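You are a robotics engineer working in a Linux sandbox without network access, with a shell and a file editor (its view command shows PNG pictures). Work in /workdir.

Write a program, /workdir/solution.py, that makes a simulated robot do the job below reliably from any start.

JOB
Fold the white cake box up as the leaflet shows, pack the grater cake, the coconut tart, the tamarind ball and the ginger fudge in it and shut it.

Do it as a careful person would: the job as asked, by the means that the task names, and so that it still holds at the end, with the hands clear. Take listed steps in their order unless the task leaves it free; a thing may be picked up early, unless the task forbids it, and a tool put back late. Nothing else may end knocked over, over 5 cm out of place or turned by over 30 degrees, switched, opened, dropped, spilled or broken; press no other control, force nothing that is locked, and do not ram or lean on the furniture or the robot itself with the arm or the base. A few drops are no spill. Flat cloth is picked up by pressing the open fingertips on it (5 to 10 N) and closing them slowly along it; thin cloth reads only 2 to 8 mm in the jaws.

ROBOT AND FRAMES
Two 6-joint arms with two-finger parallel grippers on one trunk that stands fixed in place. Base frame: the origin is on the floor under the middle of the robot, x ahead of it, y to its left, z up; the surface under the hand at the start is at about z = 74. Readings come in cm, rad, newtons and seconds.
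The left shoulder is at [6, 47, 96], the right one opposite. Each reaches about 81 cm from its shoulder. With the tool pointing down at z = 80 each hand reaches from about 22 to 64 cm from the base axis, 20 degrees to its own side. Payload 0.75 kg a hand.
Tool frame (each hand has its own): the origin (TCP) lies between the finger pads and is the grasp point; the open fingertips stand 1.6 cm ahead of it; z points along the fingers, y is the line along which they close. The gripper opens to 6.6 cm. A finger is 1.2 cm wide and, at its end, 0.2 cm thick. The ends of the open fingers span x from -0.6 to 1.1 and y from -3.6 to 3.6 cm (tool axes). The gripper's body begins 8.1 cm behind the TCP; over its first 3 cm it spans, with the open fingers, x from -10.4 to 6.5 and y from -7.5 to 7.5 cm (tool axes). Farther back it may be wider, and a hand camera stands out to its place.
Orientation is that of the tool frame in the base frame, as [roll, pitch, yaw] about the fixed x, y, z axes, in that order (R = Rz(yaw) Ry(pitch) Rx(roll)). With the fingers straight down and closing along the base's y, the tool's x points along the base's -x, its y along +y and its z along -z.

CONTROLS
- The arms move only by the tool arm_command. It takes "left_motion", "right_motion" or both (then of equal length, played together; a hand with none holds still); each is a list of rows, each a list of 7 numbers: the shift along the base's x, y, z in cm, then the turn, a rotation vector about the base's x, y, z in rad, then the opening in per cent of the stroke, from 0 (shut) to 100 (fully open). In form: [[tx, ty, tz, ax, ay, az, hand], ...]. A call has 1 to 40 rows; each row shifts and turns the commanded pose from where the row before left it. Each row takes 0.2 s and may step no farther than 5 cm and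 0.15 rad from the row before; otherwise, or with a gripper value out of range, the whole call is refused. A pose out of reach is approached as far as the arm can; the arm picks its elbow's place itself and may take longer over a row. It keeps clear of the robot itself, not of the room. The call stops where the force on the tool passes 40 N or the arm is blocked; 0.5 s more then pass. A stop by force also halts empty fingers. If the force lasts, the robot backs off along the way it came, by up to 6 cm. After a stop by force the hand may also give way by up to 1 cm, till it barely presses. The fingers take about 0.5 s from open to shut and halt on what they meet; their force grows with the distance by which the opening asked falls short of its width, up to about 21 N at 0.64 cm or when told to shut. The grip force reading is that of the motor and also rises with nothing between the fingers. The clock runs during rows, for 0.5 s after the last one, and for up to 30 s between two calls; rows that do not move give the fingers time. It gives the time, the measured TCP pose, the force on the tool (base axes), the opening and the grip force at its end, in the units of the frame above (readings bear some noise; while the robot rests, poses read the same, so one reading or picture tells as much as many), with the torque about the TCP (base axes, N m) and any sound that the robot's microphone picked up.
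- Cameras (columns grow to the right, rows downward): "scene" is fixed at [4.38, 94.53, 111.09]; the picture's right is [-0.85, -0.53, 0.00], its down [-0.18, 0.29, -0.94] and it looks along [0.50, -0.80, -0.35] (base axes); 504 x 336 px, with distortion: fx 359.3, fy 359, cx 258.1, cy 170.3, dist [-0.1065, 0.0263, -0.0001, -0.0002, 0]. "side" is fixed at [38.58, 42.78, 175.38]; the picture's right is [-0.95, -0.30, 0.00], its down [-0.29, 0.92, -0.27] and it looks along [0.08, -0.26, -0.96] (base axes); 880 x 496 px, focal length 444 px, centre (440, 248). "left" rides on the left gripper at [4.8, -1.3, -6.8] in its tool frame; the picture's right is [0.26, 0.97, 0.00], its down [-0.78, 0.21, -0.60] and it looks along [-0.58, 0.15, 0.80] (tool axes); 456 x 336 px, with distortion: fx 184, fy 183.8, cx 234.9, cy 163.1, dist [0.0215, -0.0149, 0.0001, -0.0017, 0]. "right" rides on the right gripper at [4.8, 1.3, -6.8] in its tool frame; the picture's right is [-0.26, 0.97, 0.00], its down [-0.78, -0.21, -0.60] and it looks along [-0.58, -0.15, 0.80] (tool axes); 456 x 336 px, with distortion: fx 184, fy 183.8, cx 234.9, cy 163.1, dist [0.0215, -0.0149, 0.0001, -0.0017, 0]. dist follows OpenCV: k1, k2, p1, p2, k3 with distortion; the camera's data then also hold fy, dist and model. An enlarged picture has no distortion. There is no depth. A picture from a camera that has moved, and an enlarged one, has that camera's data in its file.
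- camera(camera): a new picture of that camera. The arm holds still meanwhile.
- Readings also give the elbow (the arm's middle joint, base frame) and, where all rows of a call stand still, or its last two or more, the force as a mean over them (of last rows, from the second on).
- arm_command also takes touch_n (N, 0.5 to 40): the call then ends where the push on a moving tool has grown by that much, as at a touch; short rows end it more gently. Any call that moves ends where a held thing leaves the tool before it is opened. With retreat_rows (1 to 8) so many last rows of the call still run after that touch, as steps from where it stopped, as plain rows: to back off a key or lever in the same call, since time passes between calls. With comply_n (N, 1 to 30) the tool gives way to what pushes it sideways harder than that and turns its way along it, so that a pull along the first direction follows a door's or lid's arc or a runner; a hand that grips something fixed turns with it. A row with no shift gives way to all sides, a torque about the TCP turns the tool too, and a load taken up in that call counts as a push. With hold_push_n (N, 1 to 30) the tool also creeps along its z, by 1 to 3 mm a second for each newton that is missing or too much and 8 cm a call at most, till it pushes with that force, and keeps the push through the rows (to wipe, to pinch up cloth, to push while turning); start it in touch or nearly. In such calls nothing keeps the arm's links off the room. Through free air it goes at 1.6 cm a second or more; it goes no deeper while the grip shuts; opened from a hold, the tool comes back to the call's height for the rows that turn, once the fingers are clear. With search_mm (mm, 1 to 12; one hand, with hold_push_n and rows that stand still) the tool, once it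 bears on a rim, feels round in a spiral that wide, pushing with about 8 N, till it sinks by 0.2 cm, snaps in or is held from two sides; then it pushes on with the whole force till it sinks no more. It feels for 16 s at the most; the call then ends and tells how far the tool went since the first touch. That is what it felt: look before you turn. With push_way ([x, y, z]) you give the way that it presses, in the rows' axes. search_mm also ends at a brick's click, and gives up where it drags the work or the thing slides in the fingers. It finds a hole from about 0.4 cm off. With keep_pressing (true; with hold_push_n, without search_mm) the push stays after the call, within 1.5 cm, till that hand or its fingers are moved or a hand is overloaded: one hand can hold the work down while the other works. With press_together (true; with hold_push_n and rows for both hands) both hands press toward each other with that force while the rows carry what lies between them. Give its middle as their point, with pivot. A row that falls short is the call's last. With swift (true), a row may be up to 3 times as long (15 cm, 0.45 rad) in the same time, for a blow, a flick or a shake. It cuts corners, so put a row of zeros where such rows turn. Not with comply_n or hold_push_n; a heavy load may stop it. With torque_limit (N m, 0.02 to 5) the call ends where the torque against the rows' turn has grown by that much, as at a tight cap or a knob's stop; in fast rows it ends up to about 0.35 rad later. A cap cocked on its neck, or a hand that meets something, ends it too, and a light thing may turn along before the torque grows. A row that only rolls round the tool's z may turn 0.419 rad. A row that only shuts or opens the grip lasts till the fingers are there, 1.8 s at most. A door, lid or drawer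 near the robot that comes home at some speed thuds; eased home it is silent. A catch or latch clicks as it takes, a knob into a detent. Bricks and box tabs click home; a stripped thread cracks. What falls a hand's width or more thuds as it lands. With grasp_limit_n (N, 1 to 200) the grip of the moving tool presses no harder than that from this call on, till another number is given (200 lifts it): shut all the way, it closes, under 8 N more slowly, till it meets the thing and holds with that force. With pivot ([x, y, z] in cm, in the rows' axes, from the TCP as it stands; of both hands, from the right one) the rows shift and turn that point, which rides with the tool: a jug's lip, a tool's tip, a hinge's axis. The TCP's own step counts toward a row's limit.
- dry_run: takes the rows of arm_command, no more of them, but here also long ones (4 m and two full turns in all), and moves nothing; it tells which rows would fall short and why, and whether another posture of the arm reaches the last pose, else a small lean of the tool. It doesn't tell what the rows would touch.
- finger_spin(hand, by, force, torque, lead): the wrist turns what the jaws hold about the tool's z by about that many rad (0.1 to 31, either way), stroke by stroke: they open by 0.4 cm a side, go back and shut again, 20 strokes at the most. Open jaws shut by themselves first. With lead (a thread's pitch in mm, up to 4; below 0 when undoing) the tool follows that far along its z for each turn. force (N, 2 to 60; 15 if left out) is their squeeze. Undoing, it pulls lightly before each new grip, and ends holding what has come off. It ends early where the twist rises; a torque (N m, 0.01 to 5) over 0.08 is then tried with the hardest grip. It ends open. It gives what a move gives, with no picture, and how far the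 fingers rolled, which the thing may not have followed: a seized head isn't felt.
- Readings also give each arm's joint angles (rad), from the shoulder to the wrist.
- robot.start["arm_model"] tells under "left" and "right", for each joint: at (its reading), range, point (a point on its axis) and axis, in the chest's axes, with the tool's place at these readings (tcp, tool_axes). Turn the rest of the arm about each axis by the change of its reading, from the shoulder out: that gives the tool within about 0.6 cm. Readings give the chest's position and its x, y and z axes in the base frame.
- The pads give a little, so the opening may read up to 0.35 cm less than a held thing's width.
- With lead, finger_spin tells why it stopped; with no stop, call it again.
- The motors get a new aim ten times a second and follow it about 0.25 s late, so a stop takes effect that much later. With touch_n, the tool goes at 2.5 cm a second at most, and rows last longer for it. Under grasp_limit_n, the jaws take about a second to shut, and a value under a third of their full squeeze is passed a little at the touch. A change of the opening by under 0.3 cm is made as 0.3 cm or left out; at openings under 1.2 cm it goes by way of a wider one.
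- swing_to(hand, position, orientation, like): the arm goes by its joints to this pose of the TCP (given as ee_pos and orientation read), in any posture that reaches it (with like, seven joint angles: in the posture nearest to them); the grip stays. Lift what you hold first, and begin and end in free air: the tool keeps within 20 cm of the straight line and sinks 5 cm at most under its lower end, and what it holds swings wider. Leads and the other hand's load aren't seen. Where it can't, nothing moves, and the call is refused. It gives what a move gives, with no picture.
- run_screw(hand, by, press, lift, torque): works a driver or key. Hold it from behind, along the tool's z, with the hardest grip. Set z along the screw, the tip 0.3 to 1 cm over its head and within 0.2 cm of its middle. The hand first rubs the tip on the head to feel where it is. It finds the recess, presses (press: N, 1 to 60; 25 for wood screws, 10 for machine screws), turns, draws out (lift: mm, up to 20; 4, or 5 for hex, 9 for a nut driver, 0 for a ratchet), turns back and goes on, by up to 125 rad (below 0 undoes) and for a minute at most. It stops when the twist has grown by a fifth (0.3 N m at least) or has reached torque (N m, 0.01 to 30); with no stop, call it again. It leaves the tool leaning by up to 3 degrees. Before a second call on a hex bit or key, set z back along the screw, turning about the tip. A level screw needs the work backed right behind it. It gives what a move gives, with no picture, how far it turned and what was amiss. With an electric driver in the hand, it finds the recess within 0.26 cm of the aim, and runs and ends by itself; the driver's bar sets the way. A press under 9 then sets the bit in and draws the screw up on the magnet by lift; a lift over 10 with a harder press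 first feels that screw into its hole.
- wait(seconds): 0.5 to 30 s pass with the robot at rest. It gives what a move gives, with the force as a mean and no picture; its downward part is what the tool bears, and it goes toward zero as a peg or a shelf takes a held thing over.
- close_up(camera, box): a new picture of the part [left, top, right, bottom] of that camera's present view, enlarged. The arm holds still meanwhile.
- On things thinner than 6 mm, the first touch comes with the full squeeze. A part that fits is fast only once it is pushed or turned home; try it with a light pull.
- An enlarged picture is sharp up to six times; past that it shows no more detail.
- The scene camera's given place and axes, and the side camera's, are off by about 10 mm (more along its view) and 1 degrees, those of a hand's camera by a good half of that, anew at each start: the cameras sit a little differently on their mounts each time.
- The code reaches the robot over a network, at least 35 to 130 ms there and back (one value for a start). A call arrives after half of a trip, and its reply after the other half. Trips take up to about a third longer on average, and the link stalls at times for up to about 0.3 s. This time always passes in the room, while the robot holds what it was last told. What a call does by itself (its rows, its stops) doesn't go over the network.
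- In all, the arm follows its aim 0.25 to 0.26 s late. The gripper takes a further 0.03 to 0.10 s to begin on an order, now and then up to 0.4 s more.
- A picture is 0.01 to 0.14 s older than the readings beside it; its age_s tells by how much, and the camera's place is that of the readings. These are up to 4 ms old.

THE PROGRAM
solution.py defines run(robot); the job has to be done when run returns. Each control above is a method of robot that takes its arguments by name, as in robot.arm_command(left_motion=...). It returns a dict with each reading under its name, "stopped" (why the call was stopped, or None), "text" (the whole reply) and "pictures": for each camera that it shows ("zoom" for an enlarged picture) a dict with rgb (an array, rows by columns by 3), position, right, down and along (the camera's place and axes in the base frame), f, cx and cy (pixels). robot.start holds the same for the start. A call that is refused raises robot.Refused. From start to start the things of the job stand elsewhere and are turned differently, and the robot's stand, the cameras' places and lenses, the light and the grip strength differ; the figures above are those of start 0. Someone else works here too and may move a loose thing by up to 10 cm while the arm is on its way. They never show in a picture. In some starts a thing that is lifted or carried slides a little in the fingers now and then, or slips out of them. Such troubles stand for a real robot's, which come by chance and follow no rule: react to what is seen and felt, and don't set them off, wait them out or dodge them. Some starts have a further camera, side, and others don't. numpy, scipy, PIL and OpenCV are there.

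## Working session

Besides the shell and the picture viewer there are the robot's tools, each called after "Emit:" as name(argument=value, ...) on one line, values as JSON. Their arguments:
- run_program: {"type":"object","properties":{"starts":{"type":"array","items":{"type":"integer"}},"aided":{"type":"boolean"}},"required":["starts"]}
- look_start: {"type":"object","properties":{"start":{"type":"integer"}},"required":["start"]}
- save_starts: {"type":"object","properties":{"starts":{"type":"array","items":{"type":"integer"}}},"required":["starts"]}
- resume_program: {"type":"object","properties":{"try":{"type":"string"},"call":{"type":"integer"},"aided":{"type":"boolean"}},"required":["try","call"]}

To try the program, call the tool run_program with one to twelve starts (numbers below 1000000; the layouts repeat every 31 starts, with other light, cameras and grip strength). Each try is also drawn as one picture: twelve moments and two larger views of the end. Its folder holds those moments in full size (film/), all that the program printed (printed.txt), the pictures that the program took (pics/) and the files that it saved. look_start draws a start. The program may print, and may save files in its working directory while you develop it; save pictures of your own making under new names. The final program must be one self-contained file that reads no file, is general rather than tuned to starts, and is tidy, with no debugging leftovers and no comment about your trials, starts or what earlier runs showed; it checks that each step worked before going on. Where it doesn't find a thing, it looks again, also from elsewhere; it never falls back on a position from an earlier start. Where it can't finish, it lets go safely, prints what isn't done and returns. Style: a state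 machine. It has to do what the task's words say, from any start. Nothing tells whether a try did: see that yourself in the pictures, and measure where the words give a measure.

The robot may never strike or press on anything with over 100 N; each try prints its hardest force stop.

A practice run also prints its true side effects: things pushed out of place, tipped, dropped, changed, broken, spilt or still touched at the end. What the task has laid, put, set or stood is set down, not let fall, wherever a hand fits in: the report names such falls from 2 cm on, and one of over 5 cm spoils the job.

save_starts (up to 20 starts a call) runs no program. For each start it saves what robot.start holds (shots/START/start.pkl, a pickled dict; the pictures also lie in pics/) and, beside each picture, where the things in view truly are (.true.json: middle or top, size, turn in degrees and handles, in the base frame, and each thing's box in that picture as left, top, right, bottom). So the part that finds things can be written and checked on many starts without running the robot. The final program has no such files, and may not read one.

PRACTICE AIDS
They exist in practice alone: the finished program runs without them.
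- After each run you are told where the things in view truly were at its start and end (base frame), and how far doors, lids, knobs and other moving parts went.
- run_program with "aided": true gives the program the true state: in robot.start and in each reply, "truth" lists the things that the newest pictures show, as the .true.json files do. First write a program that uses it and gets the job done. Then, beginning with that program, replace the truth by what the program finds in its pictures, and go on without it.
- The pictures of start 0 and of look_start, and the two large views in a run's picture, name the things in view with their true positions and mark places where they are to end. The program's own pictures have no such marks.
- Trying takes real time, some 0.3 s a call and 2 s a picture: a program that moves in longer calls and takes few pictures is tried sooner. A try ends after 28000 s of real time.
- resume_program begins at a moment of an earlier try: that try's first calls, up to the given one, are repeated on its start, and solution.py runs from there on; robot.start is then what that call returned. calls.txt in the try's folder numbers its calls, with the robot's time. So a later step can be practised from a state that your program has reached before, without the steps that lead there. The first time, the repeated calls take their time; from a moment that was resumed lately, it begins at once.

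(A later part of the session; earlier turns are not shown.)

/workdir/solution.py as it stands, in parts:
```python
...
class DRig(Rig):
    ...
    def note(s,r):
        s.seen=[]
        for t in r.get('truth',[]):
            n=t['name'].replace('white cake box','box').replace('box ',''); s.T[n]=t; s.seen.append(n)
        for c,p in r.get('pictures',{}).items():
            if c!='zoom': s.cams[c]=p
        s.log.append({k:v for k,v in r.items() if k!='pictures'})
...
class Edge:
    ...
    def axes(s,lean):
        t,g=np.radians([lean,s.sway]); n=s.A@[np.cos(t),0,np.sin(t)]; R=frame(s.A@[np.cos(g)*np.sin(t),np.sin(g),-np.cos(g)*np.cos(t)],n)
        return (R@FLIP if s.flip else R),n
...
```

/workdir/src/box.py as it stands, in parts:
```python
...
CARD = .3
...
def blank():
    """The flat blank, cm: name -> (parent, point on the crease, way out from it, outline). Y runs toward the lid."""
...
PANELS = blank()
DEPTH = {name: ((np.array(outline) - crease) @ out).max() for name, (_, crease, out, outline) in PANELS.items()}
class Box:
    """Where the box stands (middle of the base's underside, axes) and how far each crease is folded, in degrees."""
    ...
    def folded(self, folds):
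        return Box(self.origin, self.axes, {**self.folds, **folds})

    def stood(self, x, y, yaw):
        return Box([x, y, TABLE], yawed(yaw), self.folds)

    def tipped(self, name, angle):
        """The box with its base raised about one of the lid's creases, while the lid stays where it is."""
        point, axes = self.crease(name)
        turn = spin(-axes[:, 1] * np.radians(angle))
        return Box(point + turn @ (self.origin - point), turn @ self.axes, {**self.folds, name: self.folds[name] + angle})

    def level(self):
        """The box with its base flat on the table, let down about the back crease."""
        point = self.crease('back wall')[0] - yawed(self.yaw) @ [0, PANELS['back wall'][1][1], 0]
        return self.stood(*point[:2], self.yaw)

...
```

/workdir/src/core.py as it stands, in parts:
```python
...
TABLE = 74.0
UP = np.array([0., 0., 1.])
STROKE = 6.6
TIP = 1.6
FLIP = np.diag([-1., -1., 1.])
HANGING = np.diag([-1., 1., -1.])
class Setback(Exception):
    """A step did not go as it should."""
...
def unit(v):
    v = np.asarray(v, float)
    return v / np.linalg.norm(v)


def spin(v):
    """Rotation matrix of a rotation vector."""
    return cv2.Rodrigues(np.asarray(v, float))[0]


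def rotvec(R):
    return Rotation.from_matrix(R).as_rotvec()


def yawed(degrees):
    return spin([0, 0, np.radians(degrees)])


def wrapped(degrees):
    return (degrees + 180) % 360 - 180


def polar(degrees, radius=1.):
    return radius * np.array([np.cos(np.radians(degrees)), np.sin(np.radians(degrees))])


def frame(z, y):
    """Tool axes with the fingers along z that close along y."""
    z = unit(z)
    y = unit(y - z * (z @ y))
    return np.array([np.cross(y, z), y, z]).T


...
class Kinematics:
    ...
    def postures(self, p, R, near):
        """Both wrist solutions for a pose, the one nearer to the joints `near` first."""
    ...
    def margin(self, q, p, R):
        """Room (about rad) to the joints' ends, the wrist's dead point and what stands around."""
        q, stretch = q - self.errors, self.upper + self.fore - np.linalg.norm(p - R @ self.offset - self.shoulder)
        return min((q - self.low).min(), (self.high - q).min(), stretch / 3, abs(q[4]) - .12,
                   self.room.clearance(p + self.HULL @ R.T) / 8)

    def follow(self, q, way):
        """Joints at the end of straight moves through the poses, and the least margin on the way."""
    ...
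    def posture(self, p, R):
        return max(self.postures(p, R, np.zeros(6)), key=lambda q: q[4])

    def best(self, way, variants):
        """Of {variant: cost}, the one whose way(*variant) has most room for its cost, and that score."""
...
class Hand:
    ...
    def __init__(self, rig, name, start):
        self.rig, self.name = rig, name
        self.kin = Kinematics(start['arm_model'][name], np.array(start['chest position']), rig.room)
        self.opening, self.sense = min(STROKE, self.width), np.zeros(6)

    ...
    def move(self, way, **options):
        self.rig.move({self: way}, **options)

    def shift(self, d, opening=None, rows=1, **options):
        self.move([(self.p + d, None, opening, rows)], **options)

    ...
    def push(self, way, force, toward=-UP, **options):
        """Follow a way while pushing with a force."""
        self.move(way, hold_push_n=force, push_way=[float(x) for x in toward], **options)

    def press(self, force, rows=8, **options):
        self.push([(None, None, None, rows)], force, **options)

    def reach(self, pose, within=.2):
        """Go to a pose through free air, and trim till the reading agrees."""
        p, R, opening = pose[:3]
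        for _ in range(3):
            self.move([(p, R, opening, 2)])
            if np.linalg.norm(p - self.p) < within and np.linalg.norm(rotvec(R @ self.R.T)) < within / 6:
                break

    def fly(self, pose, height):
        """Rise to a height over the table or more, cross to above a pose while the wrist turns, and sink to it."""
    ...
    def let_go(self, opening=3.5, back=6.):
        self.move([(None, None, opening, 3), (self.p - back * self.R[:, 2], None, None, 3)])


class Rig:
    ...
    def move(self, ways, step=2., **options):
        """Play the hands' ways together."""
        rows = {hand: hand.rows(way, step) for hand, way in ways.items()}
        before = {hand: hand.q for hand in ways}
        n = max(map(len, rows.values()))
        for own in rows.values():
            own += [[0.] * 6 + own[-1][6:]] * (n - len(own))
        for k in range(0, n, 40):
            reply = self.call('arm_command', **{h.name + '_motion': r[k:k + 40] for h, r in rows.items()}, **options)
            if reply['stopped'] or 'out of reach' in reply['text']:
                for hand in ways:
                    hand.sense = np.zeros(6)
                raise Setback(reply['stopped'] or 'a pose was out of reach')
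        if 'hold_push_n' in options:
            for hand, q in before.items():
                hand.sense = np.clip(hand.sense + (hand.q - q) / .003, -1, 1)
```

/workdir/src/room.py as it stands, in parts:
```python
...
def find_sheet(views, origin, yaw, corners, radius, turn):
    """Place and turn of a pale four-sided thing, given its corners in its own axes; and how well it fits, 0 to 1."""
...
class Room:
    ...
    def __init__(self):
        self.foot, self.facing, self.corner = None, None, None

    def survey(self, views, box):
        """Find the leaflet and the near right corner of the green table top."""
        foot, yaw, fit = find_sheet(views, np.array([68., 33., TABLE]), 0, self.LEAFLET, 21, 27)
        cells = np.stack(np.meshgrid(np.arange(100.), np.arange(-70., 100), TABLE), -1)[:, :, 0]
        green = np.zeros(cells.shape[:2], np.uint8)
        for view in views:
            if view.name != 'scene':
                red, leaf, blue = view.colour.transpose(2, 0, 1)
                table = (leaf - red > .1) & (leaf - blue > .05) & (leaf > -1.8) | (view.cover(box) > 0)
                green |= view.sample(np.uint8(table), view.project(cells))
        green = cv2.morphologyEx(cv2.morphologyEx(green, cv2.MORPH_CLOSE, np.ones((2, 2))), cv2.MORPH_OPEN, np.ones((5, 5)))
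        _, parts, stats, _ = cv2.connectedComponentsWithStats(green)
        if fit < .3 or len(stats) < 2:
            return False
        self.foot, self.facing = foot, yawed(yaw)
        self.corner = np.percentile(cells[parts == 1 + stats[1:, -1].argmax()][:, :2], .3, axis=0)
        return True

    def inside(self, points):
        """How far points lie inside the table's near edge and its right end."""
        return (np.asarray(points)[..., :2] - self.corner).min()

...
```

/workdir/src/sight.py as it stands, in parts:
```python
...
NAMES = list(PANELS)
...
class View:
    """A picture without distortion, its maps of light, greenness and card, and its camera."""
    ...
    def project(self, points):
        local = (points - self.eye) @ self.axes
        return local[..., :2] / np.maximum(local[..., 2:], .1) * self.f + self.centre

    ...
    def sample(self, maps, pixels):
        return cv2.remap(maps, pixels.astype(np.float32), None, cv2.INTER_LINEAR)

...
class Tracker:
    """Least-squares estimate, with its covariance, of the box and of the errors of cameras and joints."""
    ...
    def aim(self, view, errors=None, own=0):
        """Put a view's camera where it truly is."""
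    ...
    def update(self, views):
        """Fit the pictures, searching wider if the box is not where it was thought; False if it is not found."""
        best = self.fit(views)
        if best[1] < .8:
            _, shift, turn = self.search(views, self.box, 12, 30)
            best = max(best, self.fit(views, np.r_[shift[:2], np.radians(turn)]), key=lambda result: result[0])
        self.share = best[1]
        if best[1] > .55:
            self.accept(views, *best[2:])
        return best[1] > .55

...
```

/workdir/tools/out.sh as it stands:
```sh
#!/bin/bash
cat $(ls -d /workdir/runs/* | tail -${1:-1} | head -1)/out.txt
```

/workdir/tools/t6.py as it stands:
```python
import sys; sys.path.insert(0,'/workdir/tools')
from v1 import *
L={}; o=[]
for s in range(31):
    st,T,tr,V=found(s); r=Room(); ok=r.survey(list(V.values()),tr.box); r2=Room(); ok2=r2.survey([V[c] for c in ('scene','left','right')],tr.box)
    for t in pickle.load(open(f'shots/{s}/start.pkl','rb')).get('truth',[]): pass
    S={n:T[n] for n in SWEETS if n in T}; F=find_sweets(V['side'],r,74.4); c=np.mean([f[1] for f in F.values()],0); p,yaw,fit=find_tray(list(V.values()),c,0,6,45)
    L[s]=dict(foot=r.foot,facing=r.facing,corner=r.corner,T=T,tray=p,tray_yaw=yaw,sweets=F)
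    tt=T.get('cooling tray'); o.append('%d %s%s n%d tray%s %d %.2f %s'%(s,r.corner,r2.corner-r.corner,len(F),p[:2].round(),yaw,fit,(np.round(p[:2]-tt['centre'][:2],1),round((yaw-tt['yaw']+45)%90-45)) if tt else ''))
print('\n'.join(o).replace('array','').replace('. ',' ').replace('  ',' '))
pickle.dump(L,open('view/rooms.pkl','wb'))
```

```bash
cd /workdir; python3 - <<'E'
s=open('src/room.py').read()
a=s.index('    def survey('); b=s.index('    def inside(')
s=s[:a]+'''    def find_leaflet(self, views):
        foot, yaw, fit = find_sheet(views, np.array([68., 33., TABLE]), 0, self.LEAFLET, 21, 27)
        if fit > .3:
            self.foot, self.facing = foot, yawed(yaw)

    def find_table(self, views):
        """Find the near edge and the right end of the table, where its green begins."""
        for axis, across, along in ((0, np.arange(10., 45), np.arange(-15., 50)), (1, np.arange(-48., -12), np.arange(36., 62))):
            cells = np.stack(np.meshgrid(across, along, TABLE), -1)[:, :, 0][..., [axis, 1 - axis, 2]]
            green = sum(view.sample(np.float32((view.colour[..., 1] - view.colour[..., 0] > .15) * view.known), view.project(cells))
                        for view in views).sum(0)
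            self.corner[axis] = across[3 + np.correlate(green, [-1, -1, -1, 0, 1, 1, 1]).argmax()]

'''+s[b:]
s=s.replace("self.foot, self.facing, self.corner = None, None, None","self.foot, self.facing, self.corner = None, None, np.zeros(2)")
open('src/room.py','w').write(s)
s=open('tools/t6.py').read()
s=s.replace("ok=r.survey(list(V.values()),tr.box)","r.find_leaflet(list(V.values())); r.find_table(list(V.values()))").replace("ok2=r2.survey([V[c] for c in ('scene','left','right')],tr.box)","r2.find_table([V[c] for c in ('scene','left','right')])").replace("np.mean([f[1]","np.median([f[1]")
s=s.replace("o.append('%d %s%s n%d","o.append('%d %s%s'%(s,r.corner,r2.corner-r.corner)) or ('%d %s%s n%d").replace("'\\n'.join","'; '.join")
open('tools/t6.py','w').write(s)
E
python3 tools/t6.py
cat > src/ways.py <<'E'


# ---------------------------------------------------------------- ways of the hands

OUTER, MIDDLE, INNER = 1, 0, -1
BACK, LID = PANELS['back wall'][1][1], PANELS['lid'][1][1]
SWAYS = (0, -10, 10, -20, 20, -30, 30)


class Section:
    """Hand poses in a cut across a crease. A point is (out from the crease, up); a lean tips the hand outward,
    a sway tips it along the crease, and a flip rolls it half round."""

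    def __init__(self, point, axes, sway=0, flip=False):
        self.point, self.axes, self.sway, self.flip = point, axes, sway, flip

    def place(self, point):
        return self.point + self.axes @ [-point[0], 0, point[1]]

    def at(self, point, lean=0, opening=0, finger=OUTER, rows=1):
        """The pose that puts one fingertip, or the middle between both, at a point."""
        (c, s), (cos, sin) = polar(lean), polar(self.sway)
        across = self.axes @ [c, 0, s]
        R = frame(self.axes @ [cos * s, sin, -cos * c], across) @ (FLIP if self.flip else np.eye(3))
        return self.place(point) + finger * across * opening / 2 - TIP * R[:, 2], R, opening, rows

    def pinch(self, angle, radius, opening=0, rows=1, height=CARD / 2):
        """The pose of fingers astride a panel folded by an angle, their tips at a radius from the crease."""
        return self.at(polar(angle, radius) + [0, height], 90 - angle, opening, MIDDLE, rows)

    def where(self, hand, finger=OUTER):
        across = hand.R[:, 1] * np.sign(hand.R[:, 1] @ self.axes[:, 0])
        return ((hand.tip - finger * across * hand.width / 2 - self.point) @ self.axes)[::2] * [-1, 1]


def above(pose, height):
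    return (pose[0] + height * UP, *pose[1:3])


def stay(rows):
    return None, None, None, rows


def swayed(sways=SWAYS, cost=.003):
    return {(sway, flip): abs(sway) * cost for sway in sways for flip in (False, True)}


def pointing(spot, heading, lean, flip, opening=0.):
    """Both fingertips level at a spot, the fingers pointing down and toward a heading."""
    return Section(spot, yawed(heading - 90), lean, flip).at((0, 0), 0, opening, MIDDLE)


def press_way(spot, heading, lean, flip):
    pose = pointing(spot, heading, lean, flip)
    return [above(pose, 7), above(pose, 1.2), pose]


def slide_way(spot, goal, turn, opening, heading, lean, flip):
    pose = pointing(spot, heading, lean, flip, opening)
    return [above(pose, 8), above(pose, 1), pointing(goal, heading + turn, lean, flip, opening)]


def lid_way(box, sway, flip):
    """Up to the far edge of the flat lid with the open fingers, and round with that edge."""
    cut, length = Section(*box.crease('lid'), sway, flip), DEPTH['lid'] + DEPTH['lid flap']
    return [cut.at(point, 20, STROKE) for point in ((length + 1, 7), (length + .8, 1), polar(58, length))]


def front_way(box, sway, flip):
    """Under the raised front edge of the blank, and shut on it."""
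    edge = box.at(-4, -18.87, CARD / 2, 'inner wall')
    cut, height = Section(np.r_[edge[:2], TABLE], yawed(box.yaw + 90), sway, flip), edge[2] - TABLE
    z = max(.7, height - 2.6)
    out = .5 - (height - z) * np.tan(np.radians(40))
    return [cut.at((out + 2.5, z + 4), 40, STROKE), cut.at((out + 2.5, z), 40, STROKE), cut.at((out, z), 40, STROKE),
            cut.at((out - .4, z + 1), 40, 0, rows=8), cut.at((out, z + 10), 40, 0)]


def catch_way(box, down, name, top, along, sway, end_sway, flip):
    """Astride a panel's raised edge, shut on it, and round with it about its crease, which by then lies as in `down`."""
    angle, depth, radius = box.folds[name], DEPTH[name], min(1.9, DEPTH[name] - 2.3)
    cut, lean = Section(*box.crease(name, along), sway, flip), np.clip(75 - angle, 10, 25)
    back = polar(90 - lean)
    under = polar(angle, depth) + [0, CARD / 2] + polar(-lean, np.interp(angle, (20, 60), (.6, 1.5))) - (depth - radius + .2) * back
    under += back * max(0, TABLE + .5 - cut.place(under)[2]) / back[1]
    way = [cut.at(point, lean, STROKE) for point in (under + 6 * back + [.7, 0], under + [.7, 0], under)]
    way.append(cut.pinch(90 - lean, radius, rows=12))
    for a in np.linspace(86, top, 7):
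        way.append(Section(*down.crease(name, along), np.interp(a, (70, 105), (sway, end_sway)), flip).pinch(a, radius, height=.3))
    return way


def crease_way(box, name, along, sway, flip):
    """One finger stands inside while the other sweeps a standing panel over, presses it flat and lets it rise."""
    cut, depth, angle = Section(*box.crease(name, along), sway, flip), DEPTH[name], box.folds[name]

    def outside(a, overlap):
        finger = max(a, np.interp(a, (75, 120), (110, 128)))
        return polar(a, depth) + [0, CARD / 2] - polar(finger, overlap) + polar(finger - 90, CARD / 2)

    def span(point, anchor, rows=2):
        d = point - [-anchor, CARD]
        return cut.at(point, -np.degrees(np.arctan2(d[1], d[0])), np.linalg.norm(d), rows=rows)
    first = outside(angle, 1.8) + [.45, 0]
    anchor = min(np.sqrt(6.5 ** 2 - (first[1] - CARD) ** 2) - first[0], depth + .6)
    way = [above(span(first, anchor), 6), above(span(first, anchor), .8)]
    way += [span(outside(a, np.interp(a, (80, 110), (1.8, 1.5))), anchor) for a in np.linspace(angle, 150, 9)]
    way += [span(outside(163, 1.3), depth + 1, 3), cut.at(outside(172, 1.2), 3, 3, rows=4)]
    way += [cut.at(outside(a, 1.2) + [0, .5], 0, 4, rows=2) for a in (160, 140, 120, 100, 85)]
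    return way + [cut.at((1.2, 3.4), 0, 4, rows=2), cut.at((1.2, 10), 0, 4, rows=2)]


def ear_way(box, name, top, sway, end_sway, flip):
    """Astride a standing ear from above, shut on it, round about its upright crease and back to square."""
    side, end = np.sign(PANELS[name][3][1])
    corner, angle = box.at(side * 8.15, end * 8.33, CARD / 2), box.folds[name]
    slant = np.clip(90 - box.folds[PANELS[name][0]], -6, 10)
    up = box.axes @ np.insert(polar(90 - slant) * [side, 1], 1, 0)

    def pose(a, height, opening, rows=1):
        along, (c, s) = spin(up * np.radians(a) * side * end) @ box.axes[:, 1] * end, polar(np.interp(a, (20, 90), (sway, end_sway)))
        R = frame(s * along - c * up, np.cross(up, along)) @ (FLIP if flip else np.eye(3))
        return corner + up * height + along * np.interp(a, (30, 120), (3.6, 4.2)) - TIP * R[:, 2], R, opening, rows
    wide = np.interp(angle, (70, 100), (4.5, 3))
    way = [pose(angle, 9, wide), pose(angle, 2.3, wide), pose(angle, 2.3, 0, 6)]
    return way + [pose(a, 2.3, 0, 2) for a in np.linspace(angle, top, 11)[1:]] + [pose(a, 2.3, 0, 2) for a in (140, 120, 100)]


def carry_way(box, goal, along, sway, flip):
    """Astride the left side wall, shut on it, and on with it to a new stand."""
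    here, there = (Section(*b.crease('left side', along), sway, flip) for b in (box, goal))
    angle = np.clip(box.folds['left side'], 80, 95)
    return [here.pinch(angle, 9, 4.5), here.pinch(angle, 2.3, 4.5), here.pinch(angle, 2.3, rows=6), there.pinch(angle, 2.3, rows=10)]
E
cat > src/bench.py <<'E'


# ---------------------------------------------------------------- looking and reaching

class Bench(Rig):
    """The robot with its eyes on the box, and the moves that many steps share."""
    GAZE = unit([-.36, 0, .93])

    def __init__(self, robot):
        super().__init__(robot)
        self.tracker = Tracker({hand.name: hand.kin for hand in self.hands})
        self.first = [self.view(name, picture) for name, picture in robot.start['pictures'].items()]
        self.fixed = [view for view in self.first if view.joints is None]
        self.busy, self.lifted = set(), False

    box = property(lambda self: self.tracker.box)
    headroom = property(lambda self: max(self.box.corners()[:, 2].max() - TABLE + 4, 9))

    def view(self, name, picture):
        hand = next((hand for hand in self.hands if hand.name == name), None)
        return self.tracker.aim(View(name, picture, hand.joints, hand in getattr(self, 'busy', ())) if hand else View(name, picture))

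    def photo(self, name):
        return self.view(name, self.call('camera', camera=name)['pictures'][name])

    def close_ups(self, points):
        """Enlarged pictures from the fixed cameras of the space round some points."""
        views = []
        for view in self.fixed:
            pixels = self.tracker.aim(view).project(points[:, None] + np.r_[np.eye(3), -np.eye(3)] * 4).reshape(-1, 2)
            low, high = np.clip(pixels.min(0), 0, view.size - 40), np.clip(pixels.max(0), 40, view.size)
            reply = self.call('close_up', camera=view.name, box=[int(x) for x in (*low, *np.maximum(high, low + 40))])
            views.append(self.view(view.name, reply['pictures']['zoom']))
        return views

    def expect(self, box=None, **doubts):
        self.tracker.expect(box, lift=1.5 * self.lifted, **doubts)

    def look(self, *hands):
        """Bring the estimate of the box up to date; by default every hand that is near it takes a picture."""
        self.expect()
        corners = self.box.corners()
        hands = hands or [hand for hand in self.hands if np.linalg.norm(corners - hand.p, axis=1).min() < 25]
        views = self.close_ups(corners) + [self.photo(hand.name) for hand in hands]
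        if not self.tracker.update(views):
            raise Setback('the box is not where it was')
        return views

    def viewpoints(self, hand, target, distance):
        """Poses, with their joints, from which a hand's camera looks at a target."""
        other = self.right if hand is self.left else self.left
        for lean, heading, roll in product((5, 22, 40), range(0, 360, 40), range(0, 360, 40)):
            R = yawed(heading) @ spin([0, -np.radians(lean), 0]) @ yawed(roll - heading) @ HANGING
            p = target - distance * R @ self.GAZE
            q = hand.kin.posture(p, R)
            apart = min(np.linalg.norm((p - k * R[:, 2] - other.p + k * other.R[:, 2])[:2]) for k in (0, 15))
            if hand.kin.margin(q, p, R) > .2 and abs(q[3]) < 1.4 and abs(q[5]) < 2.2 and p[2] > TABLE + 10 and apart > 20:
                yield (p, R, STROKE), q

    def watch(self, hand, target, distance, worth):
        """Fly to the viewpoint of a target that is worth most."""
        choices = list(self.viewpoints(hand, target, distance))
        if not choices:
            return False
        hand.fly(max(choices, key=lambda choice: worth(*choice))[0], self.headroom)
        return True

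    def withdraw(self, hand):
        """Take a hand up and out of the other one's way."""
        self.busy.discard(hand)
        place = np.array([36., -18., 96.] if hand is self.right else [34., 36., 98.])
        place[2] = max(place[2], TABLE + self.headroom) if self.box else 100
        hand.fly((place, HANGING, STROKE), self.headroom if self.box else 26)

    def approach(self, hand, way, variants):
        """Choose the best variant of way(box, ...), fly to its start, and lay it out anew on a look from there."""
        for _ in range(3):
            score, variant = hand.kin.best(partial(way, self.box), variants)
            if score < -.35:
                raise Setback('no way for the %s arm' % hand.name)
            start = way(self.box, *variant)[0]
            hand.fly(start, self.headroom)
            self.look()
            poses = way(self.box, *variant)
            if np.linalg.norm(poses[0][0] - start[0]) < 2.5:
                hand.reach(poses[0], .6)
                return poses, variant
        raise Setback('the box keeps moving')

    @staticmethod
    def presses(hand, spot, headings=(0, -40, 40, -80, 80), leans=(0, 10, 20, 28, 35, 42)):
        """Variants (heading, lean, flip) for pressing on a spot, leaning about the way from the shoulder."""
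        d = spot - hand.kin.shoulder
        return {(np.degrees(np.arctan2(d[1], d[0])) + turn, lean, flip): lean * .002 + abs(turn) * .0003
                for turn in headings for lean in leans for flip in (False, True)}

    def hold_down(self, hand, panel, x, y, force, variants=None):
        """Press on a panel with shut fingertips, and keep pressing."""
        def way(box, *variant):
            return press_way(box.at(x, y, CARD, panel), *variant)
        poses, _ = self.approach(hand, way, variants or self.presses(hand, self.box.at(x, y)))
        hand.reach(poses[1], .3)
        hand.press(force, 8 + int(4 * (poses[2][0][2] - TABLE - TIP)), keep_pressing=True)
        self.busy.add(hand)

    def slide(self, hand, poses, force):
        """Set the fingertips on a flat thing and slide it over the table."""
        hand.reach(poses[1], .4)
        hand.press(force, 6)
        p, R = poses[2][:2]
        for _ in range(3):
            rest = np.linalg.norm((p - hand.p)[:2]) + 8 * np.linalg.norm(rotvec(R @ hand.R.T))
            if rest > .6:
                hand.push([(np.r_[p[:2], hand.p[2]], R, None, int(rest / 1.2) + 2)], force)
        hand.shift(9 * UP)
E
cat > src/job.py <<'E'


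# ---------------------------------------------------------------- the job

SIDES = ('right side', 'left side')
BACK_EARS, FRONT_EARS = ('left back ear', 'right back ear'), ('right front ear', 'left front ear')
WINGS = ('right lid wing', 'left lid wing')
FRONT = ('front wall', 'wall top', 'inner wall')


class Job(Bench):
    """The state machine: decide() names the state that serves the first goal not yet met, and each state checks itself."""

    def __init__(self, robot):
        super().__init__(robot)
        self.done, self.tray, self.home, self.sweets = set(), None, None, {}

    # ------------------------------------------------------------ getting ready

    def find_blank(self):
        views, self.first = self.first, None
        if not views:
            self.withdraw(self.right)
            for y in (18, 36):
                self.left.fly((np.array([40., y + 8 * np.random.rand(), 104]), yawed(np.random.uniform(-30, 30)) @ HANGING, STROKE), 28)
                views = (views or []) + [self.photo('left')]
            views += [self.photo(view.name) for view in self.fixed]
        if self.tracker.find_blank(views) and self.tracker.share > .72:
            self.room.find_leaflet(views)
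            self.room.find_table(views)
            if self.room.foot is not None:
                self.done.add('found')
                self.seen = views

    def calibrate(self, hand, spots):
        """Learn the errors of an arm's joints from pictures of the blank in unlike postures."""
        used = [hand.q]
        for x, y, distance in spots:
            def worth(pose, q):
                return min(np.linalg.norm((q - other) * [1, 1, 1, 1, 1, .4]) for other in used) - .25 * np.abs(q - hand.q).max()
            if self.watch(hand, self.box.at(x, y), distance, worth):
                used.append(hand.q)
                self.tracker.expect(slide=.05, turn=.1, bend=0)
                view = self.photo(hand.name)
                if not self.tracker.update([view]):
                    self.look(hand)

    def learn_left(self):
        self.withdraw(self.right)
        self.look()
        self.calibrate(self.left, ((0, 6, 24), (0, -8, 17), (0, 22, 17), (0, 2, 15), (0, 12, 20), (0, -4, 22)))
        self.done.add('left learnt')

    def learn_right(self):
        self.withdraw(self.left)
        self.calibrate(self.right, ((0, -12, 26), (0, -12, 17), (0, -8, 21), (0, -15, 15), (0, -10, 18)))
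        self.withdraw(self.right)
        self.done.add('right learnt')

    def misplacement(self, goal):
        return np.linalg.norm(goal.origin - self.box.origin), wrapped(goal.yaw - self.box.yaw)

    def place_blank(self):
        """Slide and turn the flat blank to where both hands reach it."""
        goal, spot = self.stand(1), (0, 5, CARD)
        turn = np.clip(self.misplacement(goal)[1], -50, 50)

        def way(box, *variant):
            return slide_way(box.at(*spot), goal.at(*spot), turn, STROKE, *variant)
        poses, _ = self.approach(self.left, way, self.presses(self.left, self.box.at(*spot), leans=(0, 10, 20, 30)))
        self.slide(self.left, poses, 8)
        yaw = self.box.yaw + turn
        self.expect(self.box.stood(*(goal.at(*spot) - yawed(yaw) @ spot)[:2], yaw), slide=1.2, turn=2 + abs(turn) / 5)
        self.look()

    def stand(self, phase):
        return self.box.stood(*{1: (42.5, 22.5, 8), 2: (39, 20, -12), 3: (36.5, 11, -12)}[phase])

    def lift_lid(self):
        """Bend the lid up a little, so that pressing on it will raise the front of the blank."""
        left, length = self.left, DEPTH['lid'] + DEPTH['lid flap']
        self.hold_down(self.right, 'inner wall', 0, -16.5, 13)
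        poses, _ = self.approach(left, lid_way, swayed((0, -10, 10), .01))
        cut = Section(*self.box.crease('lid'))
        left.reach(poses[1])
        left.press(1, 5)
        left.push([(left.p + cut.axes @ [2.3, 0, 0], None, None, 12)], 1)
        angles = (0, 4, 9, 16, 25, 35, 47, 58)
        for a, b in zip(angles, angles[1:]):
            step = cut.place(polar(b, length)) - cut.place(polar(a, length))
            left.push([(left.p + step, None, None, 5)], 4, cut.point - cut.place(polar((a + b) / 2)))
        left.move([(left.p + cut.axes @ [-6, 0, -4], None, None, 5), (left.p + cut.axes @ [-10, 0, -3], None, None)])
        self.expect(slide=.6, turn=2, folds={'lid': (14, 10), 'lid flap': (2, 5)})
        self.withdraw(self.right)
        self.look()

    def take_front(self):
        """Press the lid down so that the front rises, and take its edge with the right hand."""
        left, right = self.left, self.right
        self.hold_down(left, 'lid', 0, 25, 5)
        self.lifted, rise = True, self.box.folds['lid']
        tipped = self.box.folded({'lid': 0}).tipped('lid', rise * .35)
        self.expect(tipped, slide=.5, folds={'lid': (rise * .55, 4), 'back wall': (-2, 3)})
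        self.look()
        poses, _ = self.approach(right, front_way, swayed())
        right.reach(poses[1], .3)
        right.reach(poses[2], .3)
        right.move(poses[3:4])
        self.busy = {right}
        left.shift(10 * UP)
        self.expect(self.box.level(), slide=.6, turn=2, folds={'lid': (10, 5), 'front wall': (5, 5), 'wall top': (11, 8), 'inner wall': (18, 10)})
        if right.width < .1:
            raise Setback('the front edge was missed')
        self.look()
        self.grasp = self.box.axes.T @ (right.tip - self.box.origin)

    holding_front = property(lambda self: self.right in self.busy and .08 < self.right.width < 1.2 and self.grasp is not None)

    def front_at(self, box, rows=6):
        """The right hand's pose that holds the front edge of a box."""
        return box.at(*self.grasp) - TIP * self.right.R[:, 2], None, None, rows

    def ramp(self):
        """Raise the front of the blank till the edges of the sides stand clear of the table."""
        flat = self.box.level().folded({'lid': 0, 'back wall': 0})
        ramp = flat.tipped('lid', 17)
        self.right.move([self.front_at(ramp, 9)])
        self.lifted = True
        self.expect(ramp, slide=1, turn=2, folds={'lid': (16, 5), 'back wall': (0, 4)}, bend=4)
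        self.look()

    def turn_up(self, name, alongs, top, on_table):
        """Catch a panel's raised edge between the left fingers and roll it up about its crease."""
        left, right = self.left, self.right

        def flat(box):
            return box.level().folded({'lid': 0, 'back wall': 0}) if on_table else box

        def way(box, *variant):
            return catch_way(box, flat(box), name, top, *variant)
        variants = {(along, sway, end, flip): .02 * k + abs(sway) * .002 + abs(sway - end) * .003 + abs(end) * .001
                    for k, along in enumerate(alongs) for sway, flip in swayed() for end in {sway, 0}}
        poses, _ = self.approach(left, way, variants)
        left.move(poses[1:2])
        left.reach(poses[2])
        left.move(poses[3:4])
        down = flat(self.box)
        self.move({left: [(*poses[4][:3], 10)], **({right: [self.front_at(down, 10)]} if self.lifted else {})})
        self.lifted = False
        if on_table:
            left.push(poses[5:] + [stay(8)], 3)
        else:
            left.move(poses[5:] + [stay(5)])
        left.move(poses[-2:3:-1])
        left.let_go(3.5, 8)
        self.expect(down, slide=.7, turn=2, bend=2, folds={name: (.6 * top - 10, 28), 'lid': (8, 6), 'back wall': (0, 3)})
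        self.look()

    def raise_side(self, name):
        if self.box.folds[name] < 35:
            self.ramp()
        self.turn_up(name, (-2, -.5), 140, True)

    def crease(self, name, along):
        """Press a standing panel right over, so that it springs back no farther than upright."""
        left = self.left

        def way(box, *variant):
            return crease_way(box.folded({'lid': 0, 'back wall': 0}), name, along, *variant)
        poses, _ = self.approach(left, way, swayed(SWAYS[:5], .004))
        left.reach(poses[1], .25)
        left.press(8, 6)
        left.push(poses[2:11], 8)
        left.push(poses[11:13] + [stay(5)], 12, keep_pressing=True)
        left.move(poses[13:])
        ears = {ear: (-8, 8) for ear in PANELS if PANELS[ear][0] == name}
        self.expect(slide=.5, turn=2, folds={name: (92, 10), **ears})
        self.look()

    def turn_ear(self, name):
        left = self.left

        def way(box, *variant):
            return ear_way(box, name, 162, *variant)
        variants = {(sway, end, flip): (abs(sway) + abs(sway - end) + abs(end)) * .002
                    for sway, end, flip in product((0, 15, -15), (0, 15, -15), (False, True))}
        poses, _ = self.approach(left, way, variants)
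        left.reach(poses[1], .25)
        left.move(poses[2:13] + [stay(8)])
        left.move(poses[13:])
        left.let_go(3, 8)
        self.expect(slide=.5, turn=2, bend=2, folds={name: (80, 28)})
        self.look()

    def soften_back(self):
        """Bend the back crease once, since a fresh one is stiffer than the lid's and would not rise before it."""
        left, right = self.left, self.right
        self.hold_down(left, 'back wall', 0, 12.4, 10, {(self.box.yaw - 90 + turn, lean, flip): abs(turn) * .003 + abs(lean - 20) * .003
                                                        for turn in (0, -20, 20) for lean in (12, 20, 28) for flip in (False, True)})
        flat = self.box
        arc = [self.front_at(flat.tipped('back wall', angle), 2) for angle in np.linspace(0, 55, 8)]
        right.move(arc[1:] + [stay(5)])
        right.move(arc[-2::-1])
        left.shift(10 * UP)
        self.busy.discard(left)
        self.done.add('back softened')
        self.expect(slide=.7, turn=2, bend=3, folds={'back wall': (8, 7), 'lid': (8, 6)})
        self.look()
E
cat > exp/dbg2.py <<'E'

import pickle,time,base64,zlib,traceback
np.set_printoptions(precision=2,suppress=True,linewidth=200)
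_out=open('out.txt','w')
def print(*a):
    _out.write(' '.join(str(x) for x in a)+'\n'); _out.flush()
short=lambda k:k.replace('left ','L').replace('right ','R').replace('front','f').replace('back','b').replace(' ','').replace('lidwing','wing').replace('lidflap','flap').replace('innerwall','inner').replace('walltop','top')
class DJob(Job):
    def __init__(s,robot):
        s.T={}; s.n=0; s.shown={}; s.fresh=set(); s.looks=[]; s.saved={}; s.tag=''
        if 'arm_model' not in robot.start:
            st=pickle.loads(zlib.decompress(base64.b64decode(STATE))); now=dict(robot.start); robot.start.update(st['start']); robot.start['pictures']={}
            Job.__init__(s,robot); s.now=now; s.restore(st)
        else:
            s.start0={k:robot.start[k] for k in ('arm_model','chest position')}
            s.pics0={k:{**v,'rgb':np.full_like(v['rgb'],128)} for k,v in robot.start['pictures'].items() if k in ('scene','side')}
            Job.__init__(s,robot)
        s.note(robot.start)
    KEEP=('done','tray','home','sweets','lifted','grasp','n','T','start0','pics0','tries','stands','packed')
    def mark(s):
        t=s.tracker; b=t.box
        st=dict(start=s.start0,own={k:getattr(s,k) for k in s.KEEP if hasattr(s,k)},box=b and (b.origin,b.axes,b.folds),errors=t.errors,P=t.P.astype('f4'),room=dict(vars(s.room)),busy=[h.name for h in s.busy],hands=[(h.opening,h.sense) for h in s.hands])
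        s.saved[s.n]=base64.b64encode(zlib.compress(pickle.dumps(st))).decode(); pickle.dump(s.saved,open('states.pkl','wb'))
    def restore(s,st):
        vars(s).update(st['own']); t=s.tracker; t.box=Box(*st['box']); t.errors=st['errors']; t.P=st['P'].astype(float)+1e-7*np.eye(t.SIZE); vars(s.room).update(st['room']); s.busy={getattr(s,n) for n in st['busy']}
        for h,(o,se) in zip(s.hands,st['hands']): h.opening,h.sense,h.kin.errors=o,se,t.errors[t.ARM[h.name]:][:6]
        s.fixed=[s.view(k,v) for k,v in s.pics0.items()]; s.first=None
    def note(s,r):
        for t in r.get('truth',[]):
            n=t['name'].replace('white cake box','box').replace('box ',''); s.T[n]=t; s.fresh.add(n)
    def call(s,control,**a):
        r=Job.call(s,control,**a); s.n+=1; s.note(r)
        for l in r['text'].split('\n'):
            if 'out of reach' in l: print('  !',s.n,l[:5],l[55:170]); break
            if 'heard' in l or 'click' in l or 'thud' in l: print('  !',s.n,l[:100])
        return r
    def view(s,name,picture):
        v=Job.view(s,name,picture); v.picture=picture; return v
    def look(s,*hands):
        s.fresh=set(); t0=time.process_time(); s.expect(slide=0,turn=0,bend=0); t=s.tracker; before=dict(n=s.n,box=(t.box.origin,t.box.axes,t.box.folds),errors=t.errors.copy(),P=t.P.copy(),lifted=s.lifted)
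        update=t.update
        def spy(views):
            before.update(P=t.P.copy(),views=[(v.name,{**v.picture,'rgb':cv2.imencode('.jpg',v.picture['rgb'],[1,97])[1]},v.joints,v.slack) for v in views],T={k:s.T[k] for k in s.fresh}); s.looks.append(before); return update(views)
        t.update=spy
        try: return Job.look(s,*hands)
        finally: t.update=update; s.report('%.1fs'%(time.process_time()-t0))
    def report(s,text=''):
        b=s.box; T=s.T.get('box'); o=[]
        for k in NAMES[1:]:
            e=b.folds[k]; tr=s.T[k].get('now') if k in s.fresh else None; key=e if tr is None else tr
            if abs(key-s.shown.get(k,0))>4 or (tr is not None and abs(e-tr)>7): o.append('%s=%.0f/%s'%(short(k),e,'?' if tr is None else round(tr))); s.shown[k]=key
        d='' if 'box' not in s.fresh else 'd%s %.0f'%((b.at(0,0,.15)-T['centre']).round(1),wrapped(b.yaw-T['yaw']))
        print('  ',s.n,'%.2f'%s.tracker.share,text,'(%.1f %.1f %.0f)'%(*b.origin[:2],b.yaw),d,*o)
    def approach(s,hand,way,variants):
        poses,v=Job.approach(s,hand,way,variants); m=hand.kin.follow(hand.q,poses)[1]
        print('     ',hand.name[0],np.round(np.array(v,float)).astype(int).tolist(),'m%.2f'%m); return poses,v
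    def say(s,t,h=None):
        h=h or s.left; print('     ',s.n,t,h.name[0],'w%.2f'%h.width,'tip',(yawed(s.box.yaw).T@(h.tip-s.box.level().origin)).round(1),'F',(s.box.axes.T@h.force).round().astype(int))
    def do(s,state,*a):
        s.mark(); print(s.n,state,*a,'t%d'%s.now['time_s']); getattr(s,state)(*a)
    def finish(s):
        s.mark(); print('END',s.n); pickle.dump(s.looks,open('looks.pkl','wb'))
def run(robot):
    j=DJob(robot)
    try: script(j)
    except Exception as e: print('EXC',j.n,traceback.format_exc()[-500:])
    j.finish()
E
cat > mk.sh <<'E'
#!/bin/bash
# mk.sh script.py [run call]
cd /workdir && { cat src/core.py src/box.py src/sight.py src/room.py src/ways.py src/bench.py src/job.py exp/dbg2.py "$1"; 
if [ -n "$2" ]; then python3 -c "
import pickle,glob
print('STATE=%r'%pickle.load(open(glob.glob('runs/$2*/states.pkl')[0],'rb'))[$3])"; fi; } > solution.py && python3 -m py_compile solution.py
E
sed -i '1s/.*/from functools import partial\nfrom itertools import product\n\nimport numpy as np/' src/core.py
cat > exp/s1.py <<'E'
def script(j):
    j.do('find_blank'); j.report(); j.do('learn_left'); j.report(); print(np.degrees(j.left.kin.errors))
    for _ in range(4):
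        d,t=j.misplacement(j.stand(1))
        if d>1 or abs(t)>3: j.do('place_blank')
    j.do('learn_right'); j.report(); print(np.degrees(j.right.kin.errors))
    j.do('lift_lid'); j.do('take_front'); j.say('held',j.right)
    for n in SIDES: j.do('raise_side',n)
    for n in SIDES: j.do('crease',n,0)
    for n in BACK_EARS: j.do('turn_ear',n)
    j.do('soften_back')
E
./mk.sh exp/s1.py
```

```text
0 [ 23 -32.][0 0.]; 1 [ 30 -37.][0 2.]; 2 [ 21 -31.][-1 0.]; 3 [ 30 -22.][0 0.]; 4 [ 28 -32.][1 0.]; 5 [ 30 -32.][ 0 -1.]; 6 [ 27 -31.][7 0.]; 7 [ 34 -22.][-1 0.]; 8 [ 29 -26.][0 0.]; 9 [ 28 -22.][0 0.]; 10 [ 25 -34.][ 0 13.]; 11 [ 30 -22.][0 0.]; 12 [ 30 -27.][0 0.]; 13 [ 31 -27.][1 1.]; 14 [ 30 -28.][0 0.]; 15 [ 29 -32.][0 1.]; 16 [ 30 -27.][0 0.]; 17 [ 22 -31.][1 0.]; 18 [ 34 -22.][-1 0.]; 19 [ 30 -26.][0 0.]; 20 [ 26 -31.][1 0.]; 21 [ 30 -32.][ 0 12.]; 22 [ 32 -32.][1 1.]; 23 [ 24 -27.][ 0 -1.]; 24 [ 21 -32.][2 0.]; 25 [ 24 -27.][0 0.]; 26 [ 20 -31.][1 0.]; 27 [ 30 -26.][-1 0.]; 28 [ 30 -26.][0 0.]; 29 [ 28 -32.][0 0.]; 30 [ 20 -32.][0 0.]
```

Emit:
run_program(starts=[0], aided=true)

```text
start 0: the program ran to its end; ended at 153 s after 130 calls; force stops 0; side effects: none; picture: runs/113_start0/film.png
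truly, at the start (base frame, cm): white cake box middle [41.0, 19.8, 74.1], turned 17.0 degrees; grater cake middle [45.0, -8.2, 75.5], turned -69.0 degrees; white cake box inside top [41.0, 19.9, 74.3], turned 17.0 degrees; coconut tart middle [47.3, -15.9, 75.4], turned -73.0 degrees; tamarind ball middle [53.0, -5.7, 75.7], turned -73.0 degrees; ginger fudge middle [55.4, -13.4, 75.4], turned 7.0 degrees; white cake box left side middle [30.9, 16.7, 74.1], turned to 0.0 degrees (shut 90.0, open 0.0); white cake box left front ear middle [34.1, 5.9, 74.1], turned to -0.0 degrees (shut 90.0, open 0.0); white cake box front wall middle [44.2, 9.1, 74.1], turned to -0.0 degrees (shut 90.0, open 0.0); white cake box wall top middle [45.0, 6.4, 74.1], turned to -0.0 degrees (shut 90.0, open 0.0); white cake box left back ear middle [27.7, 27.3, 74.1], turned to 0.0 degrees (shut 90.0, open 0.0); cooling tray middle [50.2, -10.8, 74.6], turned -73.0 degrees; white cake box inner wall middle [45.8, 3.8, 74.1], turned to 0.0 degrees (shut 90.0, open 0.0); white cake box back wall middle [37.9, 30.4, 74.1], turned to -0.0 degrees (shut 90.0, open 0.0); white cake box right side middle [51.2, 22.8, 74.1], turned to 0.0 degrees (shut 90.0, open 0.0); white cake box right front ear middle [54.4, 12.0, 74.1], turned to -0.0 degrees (shut 90.0, open 0.0)
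truly, at the end (base frame, cm): white cake box middle [44.1, 22.9, 74.2], turned 15.0 degrees; grater cake middle [45.0, -8.2, 75.5], turned -69.0 degrees; white cake box inside top [44.1, 23.1, 74.3], turned 15.0 degrees; coconut tart middle [47.3, -15.9, 75.4], turned -73.0 degrees; tamarind ball middle [53.0, -5.7, 75.7], turned -73.0 degrees; ginger fudge middle [55.4, -13.4, 75.4], turned 7.0 degrees; white cake box inner wall middle [48.4, 6.9, 74.2], turned to 0.1 degrees (shut 90.0, open 0.0); white cake box wall top middle [47.7, 9.5, 74.2], turned to -0.1 degrees (shut 90.0, open 0.0); white cake box front wall middle [47.0, 12.2, 74.2], turned to 0.0 degrees (shut 90.0, open 0.0); white cake box left front ear middle [36.8, 9.3, 74.2], turned to -0.0 degrees (shut 90.0, open 0.0); white cake box lid middle [38.5, 43.9, 74.1], turned to 0.0 degrees (shut 90.0, open 0.0); white cake box lid flap middle [35.8, 53.7, 74.2], turned to 0.1 degrees (shut 90.0, open 0.0); cooling tray middle [50.2, -10.8, 74.6], turned -73.0 degrees; white cake box right lid wing middle [47.7, 46.7, 74.2], turned to 0.1 degrees (shut 90.0, open 0.0); white cake box left lid wing middle [29.1, 41.8, 74.2], turned to 0.1 degrees (shut 90.0, open 0.0); white cake box right front ear middle [57.3, 14.8, 74.2], turned to -0.0 degrees (shut 90.0, open 0.0)
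truly, parts that move: white cake box left side turns from 90 (shut) to 0 (open) degrees: 0 at the start, 0 to 0.2 on the way, 0.2 at the end; white cake box left front ear turns from 90 (shut) to 0 (open) degrees: -0 at the start, -0 to -0 on the way, -0 at the end; white cake box front wall turns from 90 (shut) to 0 (open) degrees: -0 at the start, -0 to -0 on the way, 0 at the end; white cake box wall top turns from 90 (shut) to 0 (open) degrees: -0 at the start, -0.1 to -0 on the way, -0.1 at the end; white cake box left back ear turns from 90 (shut) to 0 (open) degrees: 0 at the start, 0 to 0.1 on the way, 0.1 at the end; white cake box inner wall turns from 90 (shut) to 0 (open) degrees: 0 at the start, 0 to 0.2 on the way, 0.1 at the end; white cake box back wall turns from 90 (shut) to 0 (open) degrees: -0 at the start, -0 to 0.1 on the way, -0 at the end; white cake box right side turns from 90 (shut) to 0 (open) degrees: 0 at the start, 0 to 0.1 on the way, 0.1 at the end
```

```bash
cd /workdir; tools/out.sh
```

```text
0 find_blank t0
   0 0.97  (40.9 19.5 16) d[-0.1 -0.3  0.1] -1
0 learn_left t0
   4 0.98 0.2s (40.8 19.4 16) d[-0.2 -0.4  0. ] -1
   16 0.91  (40.7 19.4 16) d[-0.3 -0.4  0. ] -1
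[-0.6  -0.13  0.27  2.75  0.15  0.06]
16 place_blank t29
   20 0.98 0.2s (40.7 19.4 16) d[-0.3 -0.4  0. ] -1
      l [-34, 0, 1] m0.60
   29 0.98 0.2s (43.2 22.0 15) d[-0.3 -0.4  0. ] -0
29 place_blank t42
   33 0.98 0.2s (43.2 22.0 15) d[-0.3 -0.4  0. ] -0
      l [-29, 0, 1] m0.60
   41 0.98 0.2s (43.5 22.0 15) d[-0.3 -0.3  0. ] -0
41 place_blank t51
   45 0.98 0.2s (43.5 22.0 15) d[-0.3 -0.3  0. ] -0
      l [-29, 0, 1] m0.60
   53 0.98 0.2s (43.6 22.0 15) d[-0.4 -0.3  0. ] -0
53 place_blank t60
   57 0.98 0.2s (43.6 22.0 15) d[-0.4 -0.3  0. ] -0
      l [-29, 0, 1] m0.60
   66 0.98 0.2s (43.5 22.1 14) d[-0.4 -0.4  0. ] -1
66 learn_right t70
   78 0.94  (43.5 22.1 14) d[-0.4 -0.4  0.1] -1
[-0.85  0.06  0.05  1.33  2.17 -1.79]
78 lift_lid t97
   83 0.98 0.3s (43.5 22.1 14) d[-0.4 -0.4  0. ] -1
      r [52, 35, 1] m0.20
   92 0.96 0.3s (43.8 22.8 15) d[-0.5 -0.3  0. ] 0
      l [0, 1] m0.56
   110 0.98 0.6s (43.7 22.6 15) d[-0.4 -0.3 -0.1] -0
110 take_front t134
   114 0.97 0.2s (43.7 22.6 15) d[-0.4 -0.3 -0.1] -0
      l [0, 0, 1] m0.40
   120 0.96 0.2s (43.7 22.6 15) d[-0.4 -0.3 -0. ] -0
   125 0.96 0.3s (43.7 22.6 15) d[-0.4 -0.3 -0. ] -0
      r [-10, 0] m0.27
EXC 130        ~~~~~~^^^
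  File "solution.py", line 1329, in script
    j.do('lift_lid'); j.do('take_front'); j.say('held',j.right)
                      ~~~~^^^^^^^^^^^^^^
  File "solution.py", line 1315, in do
    s.mark(); print(s.n,state,*a,'t%d'%s.now['time_s']); getattr(s,state)(*a)
                                                         ~~~~~~~~~~~~~~~~^^^^
  File "solution.py", line 1160, in take_front
    raise Setback('the front edge was missed')
<run_path>.Setback: the front edge was missed

END 130
```

```bash
cd /workdir; python3 - <<'E'
s=open('exp/dbg2.py').read()
s=s.replace("""        for l in r['text'].split('\\n'):""","""        if s.verbose and control=='arm_command':
            for h in s.hands:
                if h.name+'_motion' in a and h.name[0] in s.verbose: s.say('',h)
        for l in r['text'].split('\\n'):""")
s=s.replace("    KEEP=","    verbose=''\n    KEEP=")
s=s.replace("""        h=h or s.left; print('     ',s.n,t,h.name[0],'w%.2f'%h.width,'tip',(yawed(s.box.yaw).T@(h.tip-s.box.level().origin)).round(1),'F',(s.box.axes.T@h.force).round().astype(int))""",
"""        h=h or s.left; B=yawed(s.box.yaw); o=s.box.level().origin; f=lambda v:'('+' '.join('%.1f'%x for x in v)+')'; tips=[B.T@(h.tip+k*h.R[:,1]*h.width/2-o) for k in ((-1,1) if h.width>.8 else (0,))]
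        print('     ',s.n,t,h.name[0],'w%.2f'%h.width,*map(f,tips),'F',*(B.T@h.force).round().astype(int))""")
open('exp/dbg2.py','w').write(s)
s=open('src/job.py').read()
a=s.index('    def place_blank'); b=s.index('    def stand(')
s=s[:a]+'''    def place_blank(self):
        """Draw the flat blank, by one end at a time, to where both hands reach it."""
        goal = self.stand(1)
        front, back = (goal.at(0, y) - self.box.at(0, y) for y in (-16.5, 31.8))
        y, other = (-16.5, 31.8) if np.linalg.norm(front) / .8 > abs(back @ goal.axes[:, 0]) / 2 else (31.8, -16.5)

        def way(box, *variant):
            return slide_way(box.at(0, y, CARD), goal.at(0, y, CARD), *variant)
        poses, _ = self.approach(self.left, way, self.presses(self.left, self.box.at(0, y)))
        self.slide(self.left, poses, 5)
        self.expect(self.box.drawn(y, goal.at(0, y)), slide=1.5, turn=4)
        self.look()

'''+s[b:]
open('src/job.py','w').write(s)
s=open('src/box.py').read()
s=s.replace('''    def tipped(''','''    def drawn(self, y, goal):
        """Where the flat blank trails to when the point y of its middle line is drawn to a goal."""
        start, tail = self.at(0, y), self.at(0, 6.7 - 230 / (y - 6.7))
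        length = np.linalg.norm(tail - start)
        for point in np.linspace(start, goal, 20):
            tail = point + unit(tail - point) * length
        along = unit(tail - goal) * -np.sign(y)
        return self.stood(*(goal - along * y)[:2], np.degrees(np.arctan2(-along[0], along[1])))

    def tipped(''')
open('src/box.py','w').write(s)
s=open('src/ways.py').read()
s=s.replace('''def slide_way(spot, goal, turn, opening, heading, lean, flip):
    pose = pointing(spot, heading, lean, flip, opening)
    return [above(pose, 8), above(pose, 1), pointing(goal, heading + turn, lean, flip, opening)]''','''def slide_way(spot, goal, *variant):
    pose = pointing(spot, *variant)
    return [above(pose, 8), above(pose, 1), pointing(goal, *variant)]''')
s=s.replace('''def pointing(spot, heading, lean, flip, opening=0.):
    """Both fingertips level at a spot, the fingers pointing down and toward a heading."""
    return Section(spot, yawed(heading - 90), lean, flip).at((0, 0), 0, opening, MIDDLE)''','''def pointing(spot, heading, lean, flip, opening=0.):
    """Both fingertips level at a spot, the fingers pointing down and toward a heading."""
    return Section(spot, yawed(heading - 90), lean, flip).at((0, 0), 0, opening, MIDDLE)''')
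open('src/ways.py','w').write(s)
s=open('src/bench.py').read()
s=s.replace("rest = np.linalg.norm((p - hand.p)[:2]) + 8 * np.linalg.norm(rotvec(R @ hand.R.T))\n            if rest > .6:","rest = np.linalg.norm((p - hand.p)[:2])\n            if rest > .4:")
open('src/bench.py','w').write(s)
E
cat > exp/s2.py <<'E'
def script(j):
    for _ in range(4):
        d,t=j.misplacement(j.stand(1))
        if d>1 or abs(t)>3: j.do('place_blank')
    j.withdraw(j.left); j.verbose='l'
    j.do('lift_lid')
E
./mk.sh exp/s2.py 113 78
```

```text
(no output)
```

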